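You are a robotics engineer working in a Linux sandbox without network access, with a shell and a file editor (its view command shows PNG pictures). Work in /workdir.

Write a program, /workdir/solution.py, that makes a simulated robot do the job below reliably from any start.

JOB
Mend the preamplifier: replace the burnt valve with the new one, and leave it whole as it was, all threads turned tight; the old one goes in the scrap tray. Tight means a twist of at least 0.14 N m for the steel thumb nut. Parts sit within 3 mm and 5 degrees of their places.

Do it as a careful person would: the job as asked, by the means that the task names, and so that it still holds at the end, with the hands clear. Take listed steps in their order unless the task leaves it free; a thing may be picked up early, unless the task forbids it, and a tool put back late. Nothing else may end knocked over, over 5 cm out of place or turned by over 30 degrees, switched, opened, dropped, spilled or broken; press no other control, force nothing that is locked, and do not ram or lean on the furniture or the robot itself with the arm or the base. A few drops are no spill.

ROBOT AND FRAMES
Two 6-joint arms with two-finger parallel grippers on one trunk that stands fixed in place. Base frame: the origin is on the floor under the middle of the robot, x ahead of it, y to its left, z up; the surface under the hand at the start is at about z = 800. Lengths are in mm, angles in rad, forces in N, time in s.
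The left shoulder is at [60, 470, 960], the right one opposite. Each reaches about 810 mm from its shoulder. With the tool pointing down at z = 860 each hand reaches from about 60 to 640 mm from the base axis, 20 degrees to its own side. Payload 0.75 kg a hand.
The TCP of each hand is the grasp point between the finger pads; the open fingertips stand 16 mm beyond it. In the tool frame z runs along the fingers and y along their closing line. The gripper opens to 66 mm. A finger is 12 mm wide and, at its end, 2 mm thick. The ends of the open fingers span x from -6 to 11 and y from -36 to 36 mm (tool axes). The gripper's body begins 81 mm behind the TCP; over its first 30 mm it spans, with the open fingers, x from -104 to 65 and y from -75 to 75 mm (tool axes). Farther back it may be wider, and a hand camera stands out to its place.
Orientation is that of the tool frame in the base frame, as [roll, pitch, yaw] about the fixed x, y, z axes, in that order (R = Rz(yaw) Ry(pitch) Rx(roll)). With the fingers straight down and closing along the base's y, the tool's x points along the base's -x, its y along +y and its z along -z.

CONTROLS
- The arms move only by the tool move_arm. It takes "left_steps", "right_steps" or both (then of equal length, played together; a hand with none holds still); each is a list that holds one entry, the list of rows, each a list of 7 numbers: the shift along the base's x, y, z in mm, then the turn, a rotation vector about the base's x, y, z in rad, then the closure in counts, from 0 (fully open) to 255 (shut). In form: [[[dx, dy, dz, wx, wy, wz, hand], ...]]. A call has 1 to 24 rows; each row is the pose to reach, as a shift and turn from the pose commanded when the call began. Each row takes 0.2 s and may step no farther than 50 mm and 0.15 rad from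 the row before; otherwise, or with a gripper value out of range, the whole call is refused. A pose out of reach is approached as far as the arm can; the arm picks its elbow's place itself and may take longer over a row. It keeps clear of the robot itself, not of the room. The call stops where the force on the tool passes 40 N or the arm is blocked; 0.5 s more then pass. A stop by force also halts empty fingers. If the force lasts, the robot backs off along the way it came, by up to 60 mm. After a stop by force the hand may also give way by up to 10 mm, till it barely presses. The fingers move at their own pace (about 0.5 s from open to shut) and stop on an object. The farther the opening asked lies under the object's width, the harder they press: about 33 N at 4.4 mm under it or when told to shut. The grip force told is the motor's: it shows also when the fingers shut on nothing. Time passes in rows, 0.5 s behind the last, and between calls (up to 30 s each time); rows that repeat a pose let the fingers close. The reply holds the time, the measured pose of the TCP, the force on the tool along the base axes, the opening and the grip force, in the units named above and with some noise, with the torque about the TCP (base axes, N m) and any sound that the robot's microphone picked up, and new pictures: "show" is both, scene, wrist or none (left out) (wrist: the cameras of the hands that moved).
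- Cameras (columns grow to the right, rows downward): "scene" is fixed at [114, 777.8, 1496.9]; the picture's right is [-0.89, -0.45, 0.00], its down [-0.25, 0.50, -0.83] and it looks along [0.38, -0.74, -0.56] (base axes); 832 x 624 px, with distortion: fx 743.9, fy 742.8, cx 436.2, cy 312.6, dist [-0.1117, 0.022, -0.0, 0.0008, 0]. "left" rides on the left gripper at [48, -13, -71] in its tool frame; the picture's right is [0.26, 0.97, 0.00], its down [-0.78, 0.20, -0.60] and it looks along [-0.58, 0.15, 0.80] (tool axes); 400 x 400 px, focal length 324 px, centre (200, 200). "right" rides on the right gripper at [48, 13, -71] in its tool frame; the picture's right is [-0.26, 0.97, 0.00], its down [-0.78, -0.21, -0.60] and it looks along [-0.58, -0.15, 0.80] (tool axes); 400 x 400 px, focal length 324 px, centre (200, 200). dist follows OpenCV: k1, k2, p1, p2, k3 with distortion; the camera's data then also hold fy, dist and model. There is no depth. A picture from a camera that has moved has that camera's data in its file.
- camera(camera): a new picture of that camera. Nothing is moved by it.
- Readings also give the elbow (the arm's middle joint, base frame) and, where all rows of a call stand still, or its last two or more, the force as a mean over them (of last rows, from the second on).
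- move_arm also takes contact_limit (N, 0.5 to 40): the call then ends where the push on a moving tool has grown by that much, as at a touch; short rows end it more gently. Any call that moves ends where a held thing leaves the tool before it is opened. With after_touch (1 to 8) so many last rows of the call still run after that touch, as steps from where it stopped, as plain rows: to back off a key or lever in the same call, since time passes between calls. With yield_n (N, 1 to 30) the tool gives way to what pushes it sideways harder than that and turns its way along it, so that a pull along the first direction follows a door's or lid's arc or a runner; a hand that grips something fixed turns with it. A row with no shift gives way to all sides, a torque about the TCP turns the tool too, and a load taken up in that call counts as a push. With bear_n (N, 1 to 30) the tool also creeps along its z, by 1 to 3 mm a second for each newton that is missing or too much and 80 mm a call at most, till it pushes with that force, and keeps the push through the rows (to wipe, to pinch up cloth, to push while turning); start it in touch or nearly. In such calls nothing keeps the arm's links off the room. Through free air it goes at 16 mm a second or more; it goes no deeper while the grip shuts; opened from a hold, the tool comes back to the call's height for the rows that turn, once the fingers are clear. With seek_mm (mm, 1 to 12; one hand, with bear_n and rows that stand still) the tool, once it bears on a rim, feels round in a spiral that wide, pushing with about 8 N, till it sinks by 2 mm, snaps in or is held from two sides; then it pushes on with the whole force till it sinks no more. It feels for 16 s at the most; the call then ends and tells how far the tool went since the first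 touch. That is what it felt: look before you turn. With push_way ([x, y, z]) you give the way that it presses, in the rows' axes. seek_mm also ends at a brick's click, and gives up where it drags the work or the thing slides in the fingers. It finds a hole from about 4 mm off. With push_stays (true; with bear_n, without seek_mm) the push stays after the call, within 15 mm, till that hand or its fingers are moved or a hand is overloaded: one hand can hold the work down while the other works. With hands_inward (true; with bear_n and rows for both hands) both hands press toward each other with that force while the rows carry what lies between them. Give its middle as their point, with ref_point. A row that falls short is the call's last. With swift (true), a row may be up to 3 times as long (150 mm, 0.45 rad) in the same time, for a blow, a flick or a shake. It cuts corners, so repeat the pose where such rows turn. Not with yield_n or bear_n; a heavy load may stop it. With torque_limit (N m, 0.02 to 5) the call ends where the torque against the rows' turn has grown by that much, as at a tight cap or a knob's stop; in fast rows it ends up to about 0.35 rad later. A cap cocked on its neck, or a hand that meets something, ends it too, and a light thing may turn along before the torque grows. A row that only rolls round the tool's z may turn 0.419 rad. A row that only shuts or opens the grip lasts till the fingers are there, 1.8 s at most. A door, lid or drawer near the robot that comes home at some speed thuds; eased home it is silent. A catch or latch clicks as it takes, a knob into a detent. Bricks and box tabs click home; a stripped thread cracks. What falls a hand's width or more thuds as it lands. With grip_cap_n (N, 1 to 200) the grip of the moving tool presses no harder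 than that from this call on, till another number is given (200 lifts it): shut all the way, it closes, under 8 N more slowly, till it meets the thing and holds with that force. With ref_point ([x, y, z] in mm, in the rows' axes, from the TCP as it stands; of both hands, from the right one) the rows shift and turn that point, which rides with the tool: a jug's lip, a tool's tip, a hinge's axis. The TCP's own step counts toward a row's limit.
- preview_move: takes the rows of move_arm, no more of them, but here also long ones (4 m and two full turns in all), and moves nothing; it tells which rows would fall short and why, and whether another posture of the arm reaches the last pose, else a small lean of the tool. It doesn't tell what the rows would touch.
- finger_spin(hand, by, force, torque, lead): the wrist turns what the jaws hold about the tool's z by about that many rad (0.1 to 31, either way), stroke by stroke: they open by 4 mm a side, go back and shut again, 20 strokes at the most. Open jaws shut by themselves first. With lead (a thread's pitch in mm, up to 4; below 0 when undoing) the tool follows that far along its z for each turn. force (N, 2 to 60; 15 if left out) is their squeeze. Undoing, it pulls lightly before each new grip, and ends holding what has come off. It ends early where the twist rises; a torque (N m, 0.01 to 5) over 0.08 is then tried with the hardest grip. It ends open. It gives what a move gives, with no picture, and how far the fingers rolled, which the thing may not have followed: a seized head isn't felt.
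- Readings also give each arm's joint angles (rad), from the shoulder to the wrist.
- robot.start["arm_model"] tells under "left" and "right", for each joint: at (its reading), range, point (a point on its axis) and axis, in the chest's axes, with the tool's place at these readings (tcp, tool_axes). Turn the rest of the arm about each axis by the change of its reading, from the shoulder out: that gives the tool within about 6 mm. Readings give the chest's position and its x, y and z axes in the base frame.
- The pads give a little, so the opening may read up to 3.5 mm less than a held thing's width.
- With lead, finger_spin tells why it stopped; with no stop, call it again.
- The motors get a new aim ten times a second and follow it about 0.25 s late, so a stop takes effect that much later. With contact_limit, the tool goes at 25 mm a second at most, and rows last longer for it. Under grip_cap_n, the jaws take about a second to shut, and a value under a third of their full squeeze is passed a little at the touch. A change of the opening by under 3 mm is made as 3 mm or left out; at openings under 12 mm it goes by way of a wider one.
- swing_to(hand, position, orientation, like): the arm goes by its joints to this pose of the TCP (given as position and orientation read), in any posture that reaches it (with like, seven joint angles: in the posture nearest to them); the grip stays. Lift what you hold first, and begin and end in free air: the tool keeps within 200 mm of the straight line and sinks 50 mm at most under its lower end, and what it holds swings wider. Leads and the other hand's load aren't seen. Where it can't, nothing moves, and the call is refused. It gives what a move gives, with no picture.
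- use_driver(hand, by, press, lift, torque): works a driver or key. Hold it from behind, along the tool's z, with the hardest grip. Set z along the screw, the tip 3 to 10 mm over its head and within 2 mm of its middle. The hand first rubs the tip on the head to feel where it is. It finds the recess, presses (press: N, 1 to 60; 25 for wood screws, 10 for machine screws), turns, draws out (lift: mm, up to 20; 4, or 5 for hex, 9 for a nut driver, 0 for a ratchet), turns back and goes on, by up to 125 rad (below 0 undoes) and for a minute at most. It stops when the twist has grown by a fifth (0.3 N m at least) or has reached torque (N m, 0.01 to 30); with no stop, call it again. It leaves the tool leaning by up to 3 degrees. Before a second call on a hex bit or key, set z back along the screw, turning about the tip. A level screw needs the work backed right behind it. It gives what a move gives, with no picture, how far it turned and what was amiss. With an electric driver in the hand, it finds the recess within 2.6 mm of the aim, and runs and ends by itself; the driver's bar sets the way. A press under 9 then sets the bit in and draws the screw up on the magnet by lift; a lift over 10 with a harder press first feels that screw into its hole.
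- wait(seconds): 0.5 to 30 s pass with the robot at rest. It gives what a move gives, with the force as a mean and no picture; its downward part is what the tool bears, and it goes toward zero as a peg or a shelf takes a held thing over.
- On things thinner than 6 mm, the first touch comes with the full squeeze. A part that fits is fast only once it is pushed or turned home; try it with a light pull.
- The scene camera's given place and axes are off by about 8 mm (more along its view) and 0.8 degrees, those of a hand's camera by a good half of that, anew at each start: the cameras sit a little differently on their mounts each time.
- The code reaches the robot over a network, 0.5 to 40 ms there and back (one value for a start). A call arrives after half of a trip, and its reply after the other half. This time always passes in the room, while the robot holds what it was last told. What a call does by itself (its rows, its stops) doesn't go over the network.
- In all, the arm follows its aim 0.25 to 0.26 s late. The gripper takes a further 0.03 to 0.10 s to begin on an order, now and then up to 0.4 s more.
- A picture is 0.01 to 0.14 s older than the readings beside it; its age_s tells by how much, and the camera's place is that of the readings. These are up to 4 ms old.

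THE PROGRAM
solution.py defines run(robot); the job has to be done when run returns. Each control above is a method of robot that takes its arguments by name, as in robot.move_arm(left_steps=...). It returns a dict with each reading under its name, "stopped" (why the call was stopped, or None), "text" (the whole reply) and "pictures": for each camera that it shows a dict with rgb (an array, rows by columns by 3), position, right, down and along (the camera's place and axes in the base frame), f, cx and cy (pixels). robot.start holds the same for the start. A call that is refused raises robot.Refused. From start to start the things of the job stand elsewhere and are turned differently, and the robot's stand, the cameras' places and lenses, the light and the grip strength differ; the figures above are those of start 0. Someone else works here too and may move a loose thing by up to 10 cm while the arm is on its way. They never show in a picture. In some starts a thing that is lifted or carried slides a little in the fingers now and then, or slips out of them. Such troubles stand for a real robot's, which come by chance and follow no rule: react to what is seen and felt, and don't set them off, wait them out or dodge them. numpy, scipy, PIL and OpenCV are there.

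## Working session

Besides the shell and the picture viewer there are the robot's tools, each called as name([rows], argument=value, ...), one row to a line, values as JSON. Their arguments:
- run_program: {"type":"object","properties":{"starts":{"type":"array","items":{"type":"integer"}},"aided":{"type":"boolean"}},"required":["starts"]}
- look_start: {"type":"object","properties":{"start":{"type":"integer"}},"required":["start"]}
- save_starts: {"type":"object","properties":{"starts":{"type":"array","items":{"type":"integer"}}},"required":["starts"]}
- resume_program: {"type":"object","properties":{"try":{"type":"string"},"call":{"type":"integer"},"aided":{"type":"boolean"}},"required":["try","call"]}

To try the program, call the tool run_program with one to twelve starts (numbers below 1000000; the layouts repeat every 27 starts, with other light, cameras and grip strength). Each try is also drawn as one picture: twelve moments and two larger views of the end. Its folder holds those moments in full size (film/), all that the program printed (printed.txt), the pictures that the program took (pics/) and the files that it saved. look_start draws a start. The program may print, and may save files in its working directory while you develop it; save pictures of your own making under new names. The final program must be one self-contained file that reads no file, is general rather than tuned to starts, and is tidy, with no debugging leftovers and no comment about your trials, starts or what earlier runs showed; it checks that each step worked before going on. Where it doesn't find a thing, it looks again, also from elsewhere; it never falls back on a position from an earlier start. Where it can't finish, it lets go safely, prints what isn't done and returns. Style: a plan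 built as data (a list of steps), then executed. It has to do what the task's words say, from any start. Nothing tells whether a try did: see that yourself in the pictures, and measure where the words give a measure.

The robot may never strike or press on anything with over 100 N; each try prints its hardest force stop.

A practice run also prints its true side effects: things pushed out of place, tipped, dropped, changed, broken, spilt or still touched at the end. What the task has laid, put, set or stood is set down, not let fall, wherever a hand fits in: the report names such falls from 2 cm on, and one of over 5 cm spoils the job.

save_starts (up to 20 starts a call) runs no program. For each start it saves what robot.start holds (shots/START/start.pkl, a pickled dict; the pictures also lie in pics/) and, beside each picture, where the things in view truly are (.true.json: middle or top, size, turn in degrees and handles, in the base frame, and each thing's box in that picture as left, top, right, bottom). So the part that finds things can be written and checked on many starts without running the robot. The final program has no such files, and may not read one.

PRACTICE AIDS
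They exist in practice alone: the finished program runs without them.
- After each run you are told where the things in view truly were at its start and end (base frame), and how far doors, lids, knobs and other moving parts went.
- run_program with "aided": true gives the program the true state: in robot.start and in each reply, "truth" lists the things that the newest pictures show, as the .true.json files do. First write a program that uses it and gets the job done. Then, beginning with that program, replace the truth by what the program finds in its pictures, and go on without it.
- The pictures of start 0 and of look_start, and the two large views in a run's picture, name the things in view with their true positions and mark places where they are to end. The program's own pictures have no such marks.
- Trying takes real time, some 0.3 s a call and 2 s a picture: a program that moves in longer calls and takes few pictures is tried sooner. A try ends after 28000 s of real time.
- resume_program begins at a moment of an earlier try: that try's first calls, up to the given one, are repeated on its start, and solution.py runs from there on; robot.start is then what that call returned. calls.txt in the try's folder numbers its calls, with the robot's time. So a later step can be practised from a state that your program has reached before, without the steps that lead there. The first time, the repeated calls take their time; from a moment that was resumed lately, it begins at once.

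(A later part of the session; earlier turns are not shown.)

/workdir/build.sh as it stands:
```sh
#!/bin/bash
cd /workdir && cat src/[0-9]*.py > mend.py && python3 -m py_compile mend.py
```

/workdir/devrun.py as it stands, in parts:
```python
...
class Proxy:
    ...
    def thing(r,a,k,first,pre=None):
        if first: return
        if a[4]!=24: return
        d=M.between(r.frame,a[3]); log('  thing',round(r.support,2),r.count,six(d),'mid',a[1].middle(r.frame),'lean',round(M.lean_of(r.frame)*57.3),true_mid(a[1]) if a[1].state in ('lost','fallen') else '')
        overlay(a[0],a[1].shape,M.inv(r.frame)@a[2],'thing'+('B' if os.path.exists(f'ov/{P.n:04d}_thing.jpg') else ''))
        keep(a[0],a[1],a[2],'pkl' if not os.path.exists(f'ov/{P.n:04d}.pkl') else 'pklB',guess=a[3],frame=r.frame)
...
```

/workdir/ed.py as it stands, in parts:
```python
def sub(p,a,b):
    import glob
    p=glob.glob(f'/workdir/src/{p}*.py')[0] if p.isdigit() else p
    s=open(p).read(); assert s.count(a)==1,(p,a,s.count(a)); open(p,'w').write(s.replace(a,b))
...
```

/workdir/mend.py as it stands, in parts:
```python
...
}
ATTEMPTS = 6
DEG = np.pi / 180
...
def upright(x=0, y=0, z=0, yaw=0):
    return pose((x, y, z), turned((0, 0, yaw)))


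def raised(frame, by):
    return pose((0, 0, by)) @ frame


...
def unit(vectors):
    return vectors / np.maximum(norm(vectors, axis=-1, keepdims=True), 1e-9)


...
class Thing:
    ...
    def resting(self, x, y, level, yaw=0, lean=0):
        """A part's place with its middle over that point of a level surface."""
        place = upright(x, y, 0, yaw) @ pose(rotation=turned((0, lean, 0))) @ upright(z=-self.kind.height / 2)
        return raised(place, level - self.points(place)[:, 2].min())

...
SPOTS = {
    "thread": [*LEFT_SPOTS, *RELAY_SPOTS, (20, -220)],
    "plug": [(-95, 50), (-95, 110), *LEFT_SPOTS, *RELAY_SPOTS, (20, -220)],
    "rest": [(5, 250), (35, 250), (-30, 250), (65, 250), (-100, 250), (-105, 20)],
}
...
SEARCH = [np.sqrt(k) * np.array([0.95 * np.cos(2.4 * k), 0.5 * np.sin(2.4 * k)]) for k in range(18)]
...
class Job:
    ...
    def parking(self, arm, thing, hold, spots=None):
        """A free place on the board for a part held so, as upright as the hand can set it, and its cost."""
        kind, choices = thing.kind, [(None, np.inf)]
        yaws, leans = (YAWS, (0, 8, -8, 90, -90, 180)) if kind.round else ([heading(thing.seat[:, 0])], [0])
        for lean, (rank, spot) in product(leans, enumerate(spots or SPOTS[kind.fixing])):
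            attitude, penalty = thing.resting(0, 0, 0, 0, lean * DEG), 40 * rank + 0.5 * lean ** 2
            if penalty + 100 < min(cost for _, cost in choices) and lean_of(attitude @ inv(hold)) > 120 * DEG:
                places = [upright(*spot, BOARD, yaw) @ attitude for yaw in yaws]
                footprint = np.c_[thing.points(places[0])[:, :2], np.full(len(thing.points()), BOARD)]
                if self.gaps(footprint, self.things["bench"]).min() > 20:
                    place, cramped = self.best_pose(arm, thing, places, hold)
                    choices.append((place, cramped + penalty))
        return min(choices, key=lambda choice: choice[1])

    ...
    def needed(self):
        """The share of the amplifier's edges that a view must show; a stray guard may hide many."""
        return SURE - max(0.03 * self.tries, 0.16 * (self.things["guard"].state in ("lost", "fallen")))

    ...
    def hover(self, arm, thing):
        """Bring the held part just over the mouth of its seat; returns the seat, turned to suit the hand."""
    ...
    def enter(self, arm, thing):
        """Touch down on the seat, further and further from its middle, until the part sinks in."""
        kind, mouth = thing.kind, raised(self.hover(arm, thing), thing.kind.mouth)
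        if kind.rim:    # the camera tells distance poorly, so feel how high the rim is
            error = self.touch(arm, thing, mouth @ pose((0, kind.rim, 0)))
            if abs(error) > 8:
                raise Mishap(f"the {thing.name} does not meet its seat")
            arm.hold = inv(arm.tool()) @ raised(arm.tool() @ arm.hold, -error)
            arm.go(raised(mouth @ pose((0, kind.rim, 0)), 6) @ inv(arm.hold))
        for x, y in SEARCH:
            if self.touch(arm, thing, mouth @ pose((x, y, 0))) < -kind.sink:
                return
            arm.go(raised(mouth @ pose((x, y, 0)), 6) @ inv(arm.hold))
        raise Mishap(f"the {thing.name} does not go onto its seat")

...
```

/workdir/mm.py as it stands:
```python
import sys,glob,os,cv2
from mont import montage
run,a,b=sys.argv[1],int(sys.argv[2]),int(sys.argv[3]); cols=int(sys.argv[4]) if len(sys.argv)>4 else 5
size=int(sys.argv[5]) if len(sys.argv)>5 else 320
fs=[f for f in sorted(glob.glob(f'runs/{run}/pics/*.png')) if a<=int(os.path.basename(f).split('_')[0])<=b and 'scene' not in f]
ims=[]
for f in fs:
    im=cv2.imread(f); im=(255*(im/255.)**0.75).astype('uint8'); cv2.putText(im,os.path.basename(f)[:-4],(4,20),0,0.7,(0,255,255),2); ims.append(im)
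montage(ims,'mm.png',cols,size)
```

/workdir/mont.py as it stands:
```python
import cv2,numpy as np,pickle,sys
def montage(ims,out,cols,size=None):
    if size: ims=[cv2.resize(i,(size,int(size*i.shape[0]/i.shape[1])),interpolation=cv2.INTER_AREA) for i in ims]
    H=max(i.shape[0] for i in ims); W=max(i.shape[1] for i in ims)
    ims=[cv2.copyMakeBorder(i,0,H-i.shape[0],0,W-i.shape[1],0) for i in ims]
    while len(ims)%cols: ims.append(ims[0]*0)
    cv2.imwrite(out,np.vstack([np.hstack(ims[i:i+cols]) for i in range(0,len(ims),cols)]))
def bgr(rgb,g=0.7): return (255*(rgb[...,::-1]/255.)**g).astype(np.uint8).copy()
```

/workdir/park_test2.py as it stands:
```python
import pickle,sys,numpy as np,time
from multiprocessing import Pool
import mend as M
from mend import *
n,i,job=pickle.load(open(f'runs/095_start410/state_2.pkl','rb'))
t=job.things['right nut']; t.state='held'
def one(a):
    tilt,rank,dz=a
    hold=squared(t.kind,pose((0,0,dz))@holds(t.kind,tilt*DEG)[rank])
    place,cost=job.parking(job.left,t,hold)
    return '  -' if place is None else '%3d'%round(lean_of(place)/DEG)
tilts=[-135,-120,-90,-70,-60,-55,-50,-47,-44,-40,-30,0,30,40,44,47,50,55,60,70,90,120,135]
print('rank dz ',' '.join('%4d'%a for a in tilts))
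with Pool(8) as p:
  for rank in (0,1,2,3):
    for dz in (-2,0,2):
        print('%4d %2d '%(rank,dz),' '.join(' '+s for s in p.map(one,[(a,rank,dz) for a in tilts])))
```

```bash
cd /workdir && cat ed.py && cat > e5.py <<'E'
from ed import *
sub('50','''        for lean, (rank, spot) in product(leans, enumerate(spots or SPOTS[kind.fixing])):
            attitude, penalty = thing.resting(0, 0, 0, 0, lean * DEG), 40 * rank + 0.5 * lean ** 2
''','''        # If nothing else will do, it is let go just above the board and at any slant.
        slants = sorted(range(-150, 151, 15), key=abs) if kind.round else [0]
        ways = [*product([0], leans), *product([5], slants)]
        for (gap, lean), (rank, spot) in product(ways, enumerate(spots or SPOTS[kind.fixing])):
            attitude, penalty = thing.resting(0, 0, gap, 0, lean * DEG), 4000 * gap + 40 * rank + 0.5 * lean ** 2
''')
sub('50','''        kind, mouth = thing.kind, raised(self.hover(arm, thing), thing.kind.mouth)
''','''        aside = 0.7 * unit(SEARCH[self.tries])      # so that a new try does not catch on the same edge
        kind, mouth = thing.kind, self.hover(arm, thing) @ upright(*aside, thing.kind.mouth)
''')
sub('50','''SURE - max(0.03 * self.tries, 0.16''','''SURE - max(min(0.03 * self.tries, 0.15), 0.16''')
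sub('10','ATTEMPTS = 6','ATTEMPTS = 8')
E
python3 e5.py && ./build.sh && diff final_094.py mend.py; awk 'length>120' mend.py | head; time OMP_NUM_THREADS=1 python3 park_test2.py
```

```text
def sub(p,a,b):
    import glob
    p=glob.glob(f'/workdir/src/{p}*.py')[0] if p.isdigit() else p
    s=open(p).read(); assert s.count(a)==1,(p,a,s.count(a)); open(p,'w').write(s.replace(a,b))
def block(p,start,end,new):
    """Replace from the line holding `start` up to (not including) `end`."""
    import glob
    p=glob.glob(f'/workdir/src/{p}*.py')[0]; s=open(p).read(); assert s.count(start)==1,(start,s.count(start))
    i=s.index(start); j=s.index(end,i+len(start)) if end else len(s); open(p,'w').write(s[:i]+new+s[j:])
39c39
< ATTEMPTS = 6
---
> ATTEMPTS = 8
1289,1290c1289,1293
<         for lean, (rank, spot) in product(leans, enumerate(spots or SPOTS[kind.fixing])):
<             attitude, penalty = thing.resting(0, 0, 0, 0, lean * DEG), 40 * rank + 0.5 * lean ** 2
---
>         # If nothing else will do, it is let go just above the board and at any slant.
>         slants = sorted(range(-150, 151, 15), key=abs) if kind.round else [0]
>         ways = [*product([0], leans), *product([5], slants)]
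>         for (gap, lean), (rank, spot) in product(ways, enumerate(spots or SPOTS[kind.fixing])):
>             attitude, penalty = thing.resting(0, 0, gap, 0, lean * DEG), 4000 * gap + 40 * rank + 0.5 * lean ** 2
1355c1358
<         return SURE - max(0.03 * self.tries, 0.16 * (self.things["guard"].state in ("lost", "fallen")))
---
>         return SURE - max(min(0.03 * self.tries, 0.15), 0.16 * (self.things["guard"].state in ("lost", "fallen")))
1709c1712,1713
<         kind, mouth = thing.kind, raised(self.hover(arm, thing), thing.kind.mouth)
---
>         aside = 0.7 * unit(SEARCH[self.tries])      # so that a new try does not catch on the same edge
>         kind, mouth = thing.kind, self.hover(arm, thing) @ upright(*aside, thing.kind.mouth)
rank dz  -135 -120  -90  -70  -60  -55  -50  -47  -44  -40  -30    0   30   40   44   47   50   55   60   70   90  120  135
   0 -2    90   90   90   30   15    8    8    8    0    0    0    0    8    0    0    0    0    0    8   90   90   75   90
   0  0    90   90   90   90   90    8    8    0    0    0    0    0    8    0    0    0    0    0    8   90   90   90   90
   0  2    90   90   90   90    8    8    8    0    0    0    0    0    8    0    0    0    0    0    8   90   90   90   90
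   1 -2    90   90   90   90    8    8    8    0    0    0    0    0    8    0    0    0    0    0    8   90   90   90   90
   1  0    90   90   90   90    8    8    8    0    0    0    0    0    0    0    0    0    0    0    8   90   90   90   90
   1  2    90   90   90   90    8    8    0    0    0    0    0    0    0    0    0    0    0    0    8   90   90   90   90
   2 -2    90   90   90   30   15   15   15    0   90   90    0    0    0   90   90   90   90   90   90   90   90   75   90
   2  0    90   90   90   90   90    8    8    8    0    0    8    0    8    8    8    8    8    8    8   90   90   90   90
   2  2    90   90   90   90   90    8    8    8    0    0    0    0    8    8    0    0    0    8    8   90   90   90   90
   3 -2    90   90   90   30   15   15   15   15   90   90   15   15   15   90   90   90   90   90   90   90   90   75   90
   3  0    90   90   90   90   90   90   90   90   90   90    0    0   15   90   90   90   90   90   90   90   90   90   90
   3  2    90   90   90   90   90   90   90   90   90   90    0    0    0   90   90   90   90   90   90   90   90   90   90
real	0m53.234s
user	1m39.009s
sys	0m0.197s
```

```bash
cd /workdir && cp mend.py solution.py
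```

```text
(no output)
```

run_program(starts=[405,410,400,409])

```text
start 405: the program ran to its end; ended at 956 s after 649 calls; force stops 0; side effects: none; picture: runs/097_start405/film.png
truly, at the start (base frame, mm): valve guard middle [440.0, 115.0, 933.0], turned -90.0 degrees; tall valve middle [440.0, 165.0, 898.0], turned -90.0 degrees; tall valve middle [440.0, 65.0, 898.0], turned -90.0 degrees; new valve middle [360.0, -95.0, 846.0], turned 90.0 degrees; screening can middle [440.0, 115.0, 891.0], turned -90.0 degrees; steel thumb nut middle [440.0, 205.0, 949.0], turned -90.0 degrees; steel thumb nut middle [440.0, 25.0, 949.0], turned -90.0 degrees; burnt valve middle [440.0, 115.0, 889.0], turned -90.0 degrees; scrap tray top [450.0, -124.0, 819.0], turned 130.0 degrees; preamplifier chassis middle [464.0, 115.0, 884.0], turned -90.0 degrees; repair board middle [430.0, 145.0, 813.0], turned -90.0 degrees; scrap tray middle [450.0, -124.0, 828.0], turned 130.0 degrees; preamplifier leaflet middle [690.0, 281.0, 933.0], turned -88.0 degrees
truly, at the end (base frame, mm): valve guard middle [440.0, 116.0, 933.0], turned -89.0 degrees; tall valve middle [441.0, 165.0, 898.0], turned -89.0 degrees; tall valve middle [442.0, 65.0, 898.0], turned -89.0 degrees; new valve middle [441.0, 116.0, 889.0], turned 120.0 degrees; screening can middle [441.0, 115.0, 891.0], turned -92.0 degrees; steel thumb nut middle [440.0, 205.0, 949.0], turned -40.0 degrees; steel thumb nut middle [442.0, 25.0, 949.0], turned 109.0 degrees; burnt valve middle [454.0, -132.0, 829.0], turned 42.0 degrees; scrap tray top [450.0, -124.0, 819.0], turned 130.0 degrees; map sheet middle [400.0, -580.0, 800.0], its own corners [[505.0, -431.0, 800.0],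 [295.0, -431.0, 800.0], [295.0, -728.0, 800.0], [505.0, -728.0, 800.0]], 100% lying open
The preamplifier is mended.

start 410: the program ran to its end; ended at 1063 s after 729 calls; force stops 0; side effects: none; picture: runs/097_start410/film.png
truly, at the start (base frame, mm): valve guard middle [390.0, 115.0, 933.0], turned -90.0 degrees; tall valve middle [390.0, 165.0, 898.0], turned -90.0 degrees; tall valve middle [390.0, 65.0, 898.0], turned -90.0 degrees; new valve middle [310.0, -95.0, 846.0], turned 90.0 degrees; screening can middle [390.0, 115.0, 891.0], turned -90.0 degrees; steel thumb nut middle [390.0, 205.0, 949.0], turned -90.0 degrees; steel thumb nut middle [390.0, 25.0, 949.0], turned -90.0 degrees; scrap tray top [410.0, -80.0, 819.0], turned 77.0 degrees; preamplifier chassis middle [414.0, 115.0, 884.0], turned -90.0 degrees; scrap tray middle [410.0, -80.0, 828.0], turned 77.0 degrees; repair board middle [380.0, 145.0, 813.0], turned -90.0 degrees; preamplifier leaflet middle [645.0, 247.0, 933.0], turned -92.0 degrees
truly, at the end (base frame, mm): valve guard middle [383.0, 122.0, 933.0], turned -92.0 degrees; tall valve middle [385.0, 171.0, 898.0], turned -92.0 degrees; tall valve middle [382.0, 71.0, 898.0], turned -92.0 degrees; new valve middle [384.0, 121.0, 889.0], turned 58.0 degrees; screening can middle [383.0, 121.0, 891.0], turned -91.0 degrees; steel thumb nut middle [386.0, 211.0, 949.0], turned -160.0 degrees; steel thumb nut middle [380.0, 31.0, 949.0], turned 174.0 degrees; burnt valve middle [411.0, -82.0, 829.0], turned 59.0 degrees; scrap tray top [410.0, -80.0, 819.0], turned 77.0 degrees; map sheet middle [350.0, -580.0, 800.0], its own corners [[455.0, -431.0, 800.0], [245.0, -431.0, 800.0], [245.0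, -728.0, 800.0], [455.0, -728.0, 800.0]], 100% lying open; box tag middle [600.0, -460.0, 800.0], turned -86.0 degrees; preamplifier chassis middle [408.0, 120.0, 884.0], turned -92.0 degrees
put_on left nut: the left nut is not where it was
The preamplifier is mended.

start 400: the program ran to its end; ended at 1042 s after 683 calls; force stops 0; side effects: none; picture: runs/097_start400/film.png
truly, at the start (base frame, mm): valve guard middle [390.0, 165.0, 933.0], turned -90.0 degrees; tall valve middle [390.0, 215.0, 898.0], turned -90.0 degrees; tall valve middle [390.0, 115.0, 898.0], turned -90.0 degrees; new valve middle [310.0, -45.0, 846.0], turned 90.0 degrees; screening can middle [390.0, 165.0, 891.0], turned -90.0 degrees; steel thumb nut middle [390.0, 255.0, 949.0], turned -90.0 degrees; steel thumb nut middle [390.0, 75.0, 949.0], turned -90.0 degrees; burnt valve middle [390.0, 165.0, 889.0], turned -90.0 degrees; scrap tray top [415.0, -46.0, 819.0], turned -15.0 degrees; preamplifier chassis middle [414.0, 165.0, 884.0], turned -90.0 degrees; map sheet middle [350.0, -530.0, 800.0], its own corners [[455.0, -381.0, 800.0], [245.0, -381.0, 800.0], [245.0, -678.0, 800.0], [455.0, -678.0, 800.0]], 100% lying open; repair board middle [380.0, 195.0, 813.0], turned -90.0 degrees; preamplifier leaflet middle [640.0, 319.0, 933.0], turned -90.0 degrees
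truly, at the end (base frame, mm): valve guard middle [377.0, 174.0, 933.0], turned -91.0 degrees; tall valve middle [379.0, 223.0, 898.0], turned -91.0 degrees; tall valve middle [377.0, 123.0, 898.0], turned -91.0 degrees; new valve middle [378.0, 173.0, 888.0], turned 89.0 degrees; screening can middle [378.0, 173.0, 891.0], turned -93.0 degrees; steel thumb nut middle [379.0, 263.0, 949.0], turned 87.0 degrees; steel thumb nut middle [377.0, 83.0, 949.0], turned -173.0 degrees; burnt valve middle [408.0, -48.0, 829.0], turned 137.0 degrees; scrap tray top [415.0, -46.0, 819.0], turned -15.0 degrees; map sheet middle [350.0, -530.0, 800.0], its own corners [[455.0, -381.0, 800.0], [245.0, -381.0, 800.0], [245.0, -678.0, 800.0], [455.0, -678.0, 800.0]], 100% lying open; preamplifier chassis middle [402.0, 172.0, 884.0], turned -91.0 degrees; repair board middle [380.0, 195.0, 813.0], turned -90.0 degrees; preamplifier leaflet middle [640.0, 319.0, 933.0], turned -90.0 degrees; box tag middle [600.0, -410.0, 800.0], turned -86.0 degrees; box tag middle [600.0, -485.0, 800.0], turned -95.0 degrees
put_on left nut: the left nut is not where it was
put_on left nut: the fingers lost the left nut
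The preamplifier is mended.

start 409: the program ran to its end; ended at 1237 s after 841 calls; force stops 0; side effects: none; picture: runs/097_start409/film.png
truly, at the start (base frame, mm): valve guard middle [440.0, 165.0, 933.0], turned -90.0 degrees; tall valve middle [440.0, 215.0, 898.0], turned -90.0 degrees; tall valve middle [440.0, 115.0, 898.0], turned -90.0 degrees; new valve middle [360.0, -45.0, 846.0], turned 90.0 degrees; screening can middle [440.0, 165.0, 891.0], turned -90.0 degrees; steel thumb nut middle [440.0, 255.0, 949.0], turned -90.0 degrees; steel thumb nut middle [440.0, 75.0, 949.0], turned -90.0 degrees; scrap tray top [461.0, -28.0, 819.0], turned 97.0 degrees; preamplifier chassis middle [464.0, 165.0, 884.0], turned -90.0 degrees; repair board middle [430.0, 195.0, 813.0], turned -90.0 degrees; scrap tray middle [461.0, -28.0, 828.0], turned 97.0 degrees; preamplifier leaflet middle [683.0, 330.0, 933.0], turned -90.0 degrees
truly, at the end (base frame, mm): valve guard middle [434.0, 170.0, 933.0], turned -92.0 degrees; tall valve middle [436.0, 219.0, 898.0], turned -92.0 degrees; tall valve middle [433.0, 119.0, 898.0], turned -92.0 degrees; new valve middle [434.0, 169.0, 889.0], turned 75.0 degrees; screening can middle [434.0, 169.0, 891.0], turned -92.0 degrees; steel thumb nut middle [438.0, 259.0, 949.0], turned -16.0 degrees; steel thumb nut middle [431.0, 79.0, 949.0], turned -46.0 degrees; burnt valve middle [454.0, -24.0, 829.0], turned 74.0 degrees; scrap tray top [461.0, -28.0, 819.0], turned 97.0 degrees; map sheet middle [400.0, -530.0, 800.0], its own corners [[505.0, -381.0, 800.0], [295.0, -381.0, 800.0], [295.0, -678.0, 800.0], [505.0, -678.0, 800.0]], 100% lying open; repair board middle [430.0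, 195.0, 813.0], turned -90.0 degrees; preamplifier chassis middle [459.0, 168.0, 884.0], turned -92.0 degrees
put_on guard: stopped in row 4 (left hand): the held thing left the tool; the commanded pose is now the measured one
put_on guard: the guard catches on the way down
put_on right nut: stopped in row 4 (left hand): the held thing left the tool; the commanded pose is now the measured one
The preamplifier is mended.
```

```bash
cd /workdir && cmp mend.py solution.py && echo same && ls runs | tail -6 && cat runs/097_start400/printed.txt; ls runs/097_start400/pics/*.png | sed 's/.*\///;s/.png//' | tr '\n' ' '
```

```text
same
095_start410
096_start410
097_start400
097_start405
097_start409
097_start410
put_on left nut: the left nut is not where it was
put_on left nut: the fingers lost the left nut
The preamplifier is mended.
000_left 000_right 000_scene 002_left 004_left 006_left 009_right 011_right 013_right 015_left 018_left 021_left 025_left 031_right 034_right 036_right 040_left 042_left 056_left 077_left 098_left 123_left 130_left 134_left 136_left 153_left 169_left 187_left 200_left 207_left 210_left 212_left 222_left 229_left 231_left 233_left 248_left 254_left 256_left 259_left 279_left 285_left 291_right 293_right 308_right 315_right 316_right 321_left 323_left 336_left 338_left 363_left 365_left 376_left 378_left 394_left 396_left 407_left 409_left 424_left 426_left 432_left 434_left 436_left 438_left 443_left 446_left 448_left 450_left 461_left 463_left 489_left 491_left 493_left 516_left 548_left 584_left 593_left 604_left 607_left 609_left 619_left 621_left 645_left 675_left 688_left 700_left 715_left 733_left 735_left 738_right 739_right 
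```

```bash
cd /workdir && python3 mm.py 097_start400 424 609 5 300
```

```text
(no output)
```

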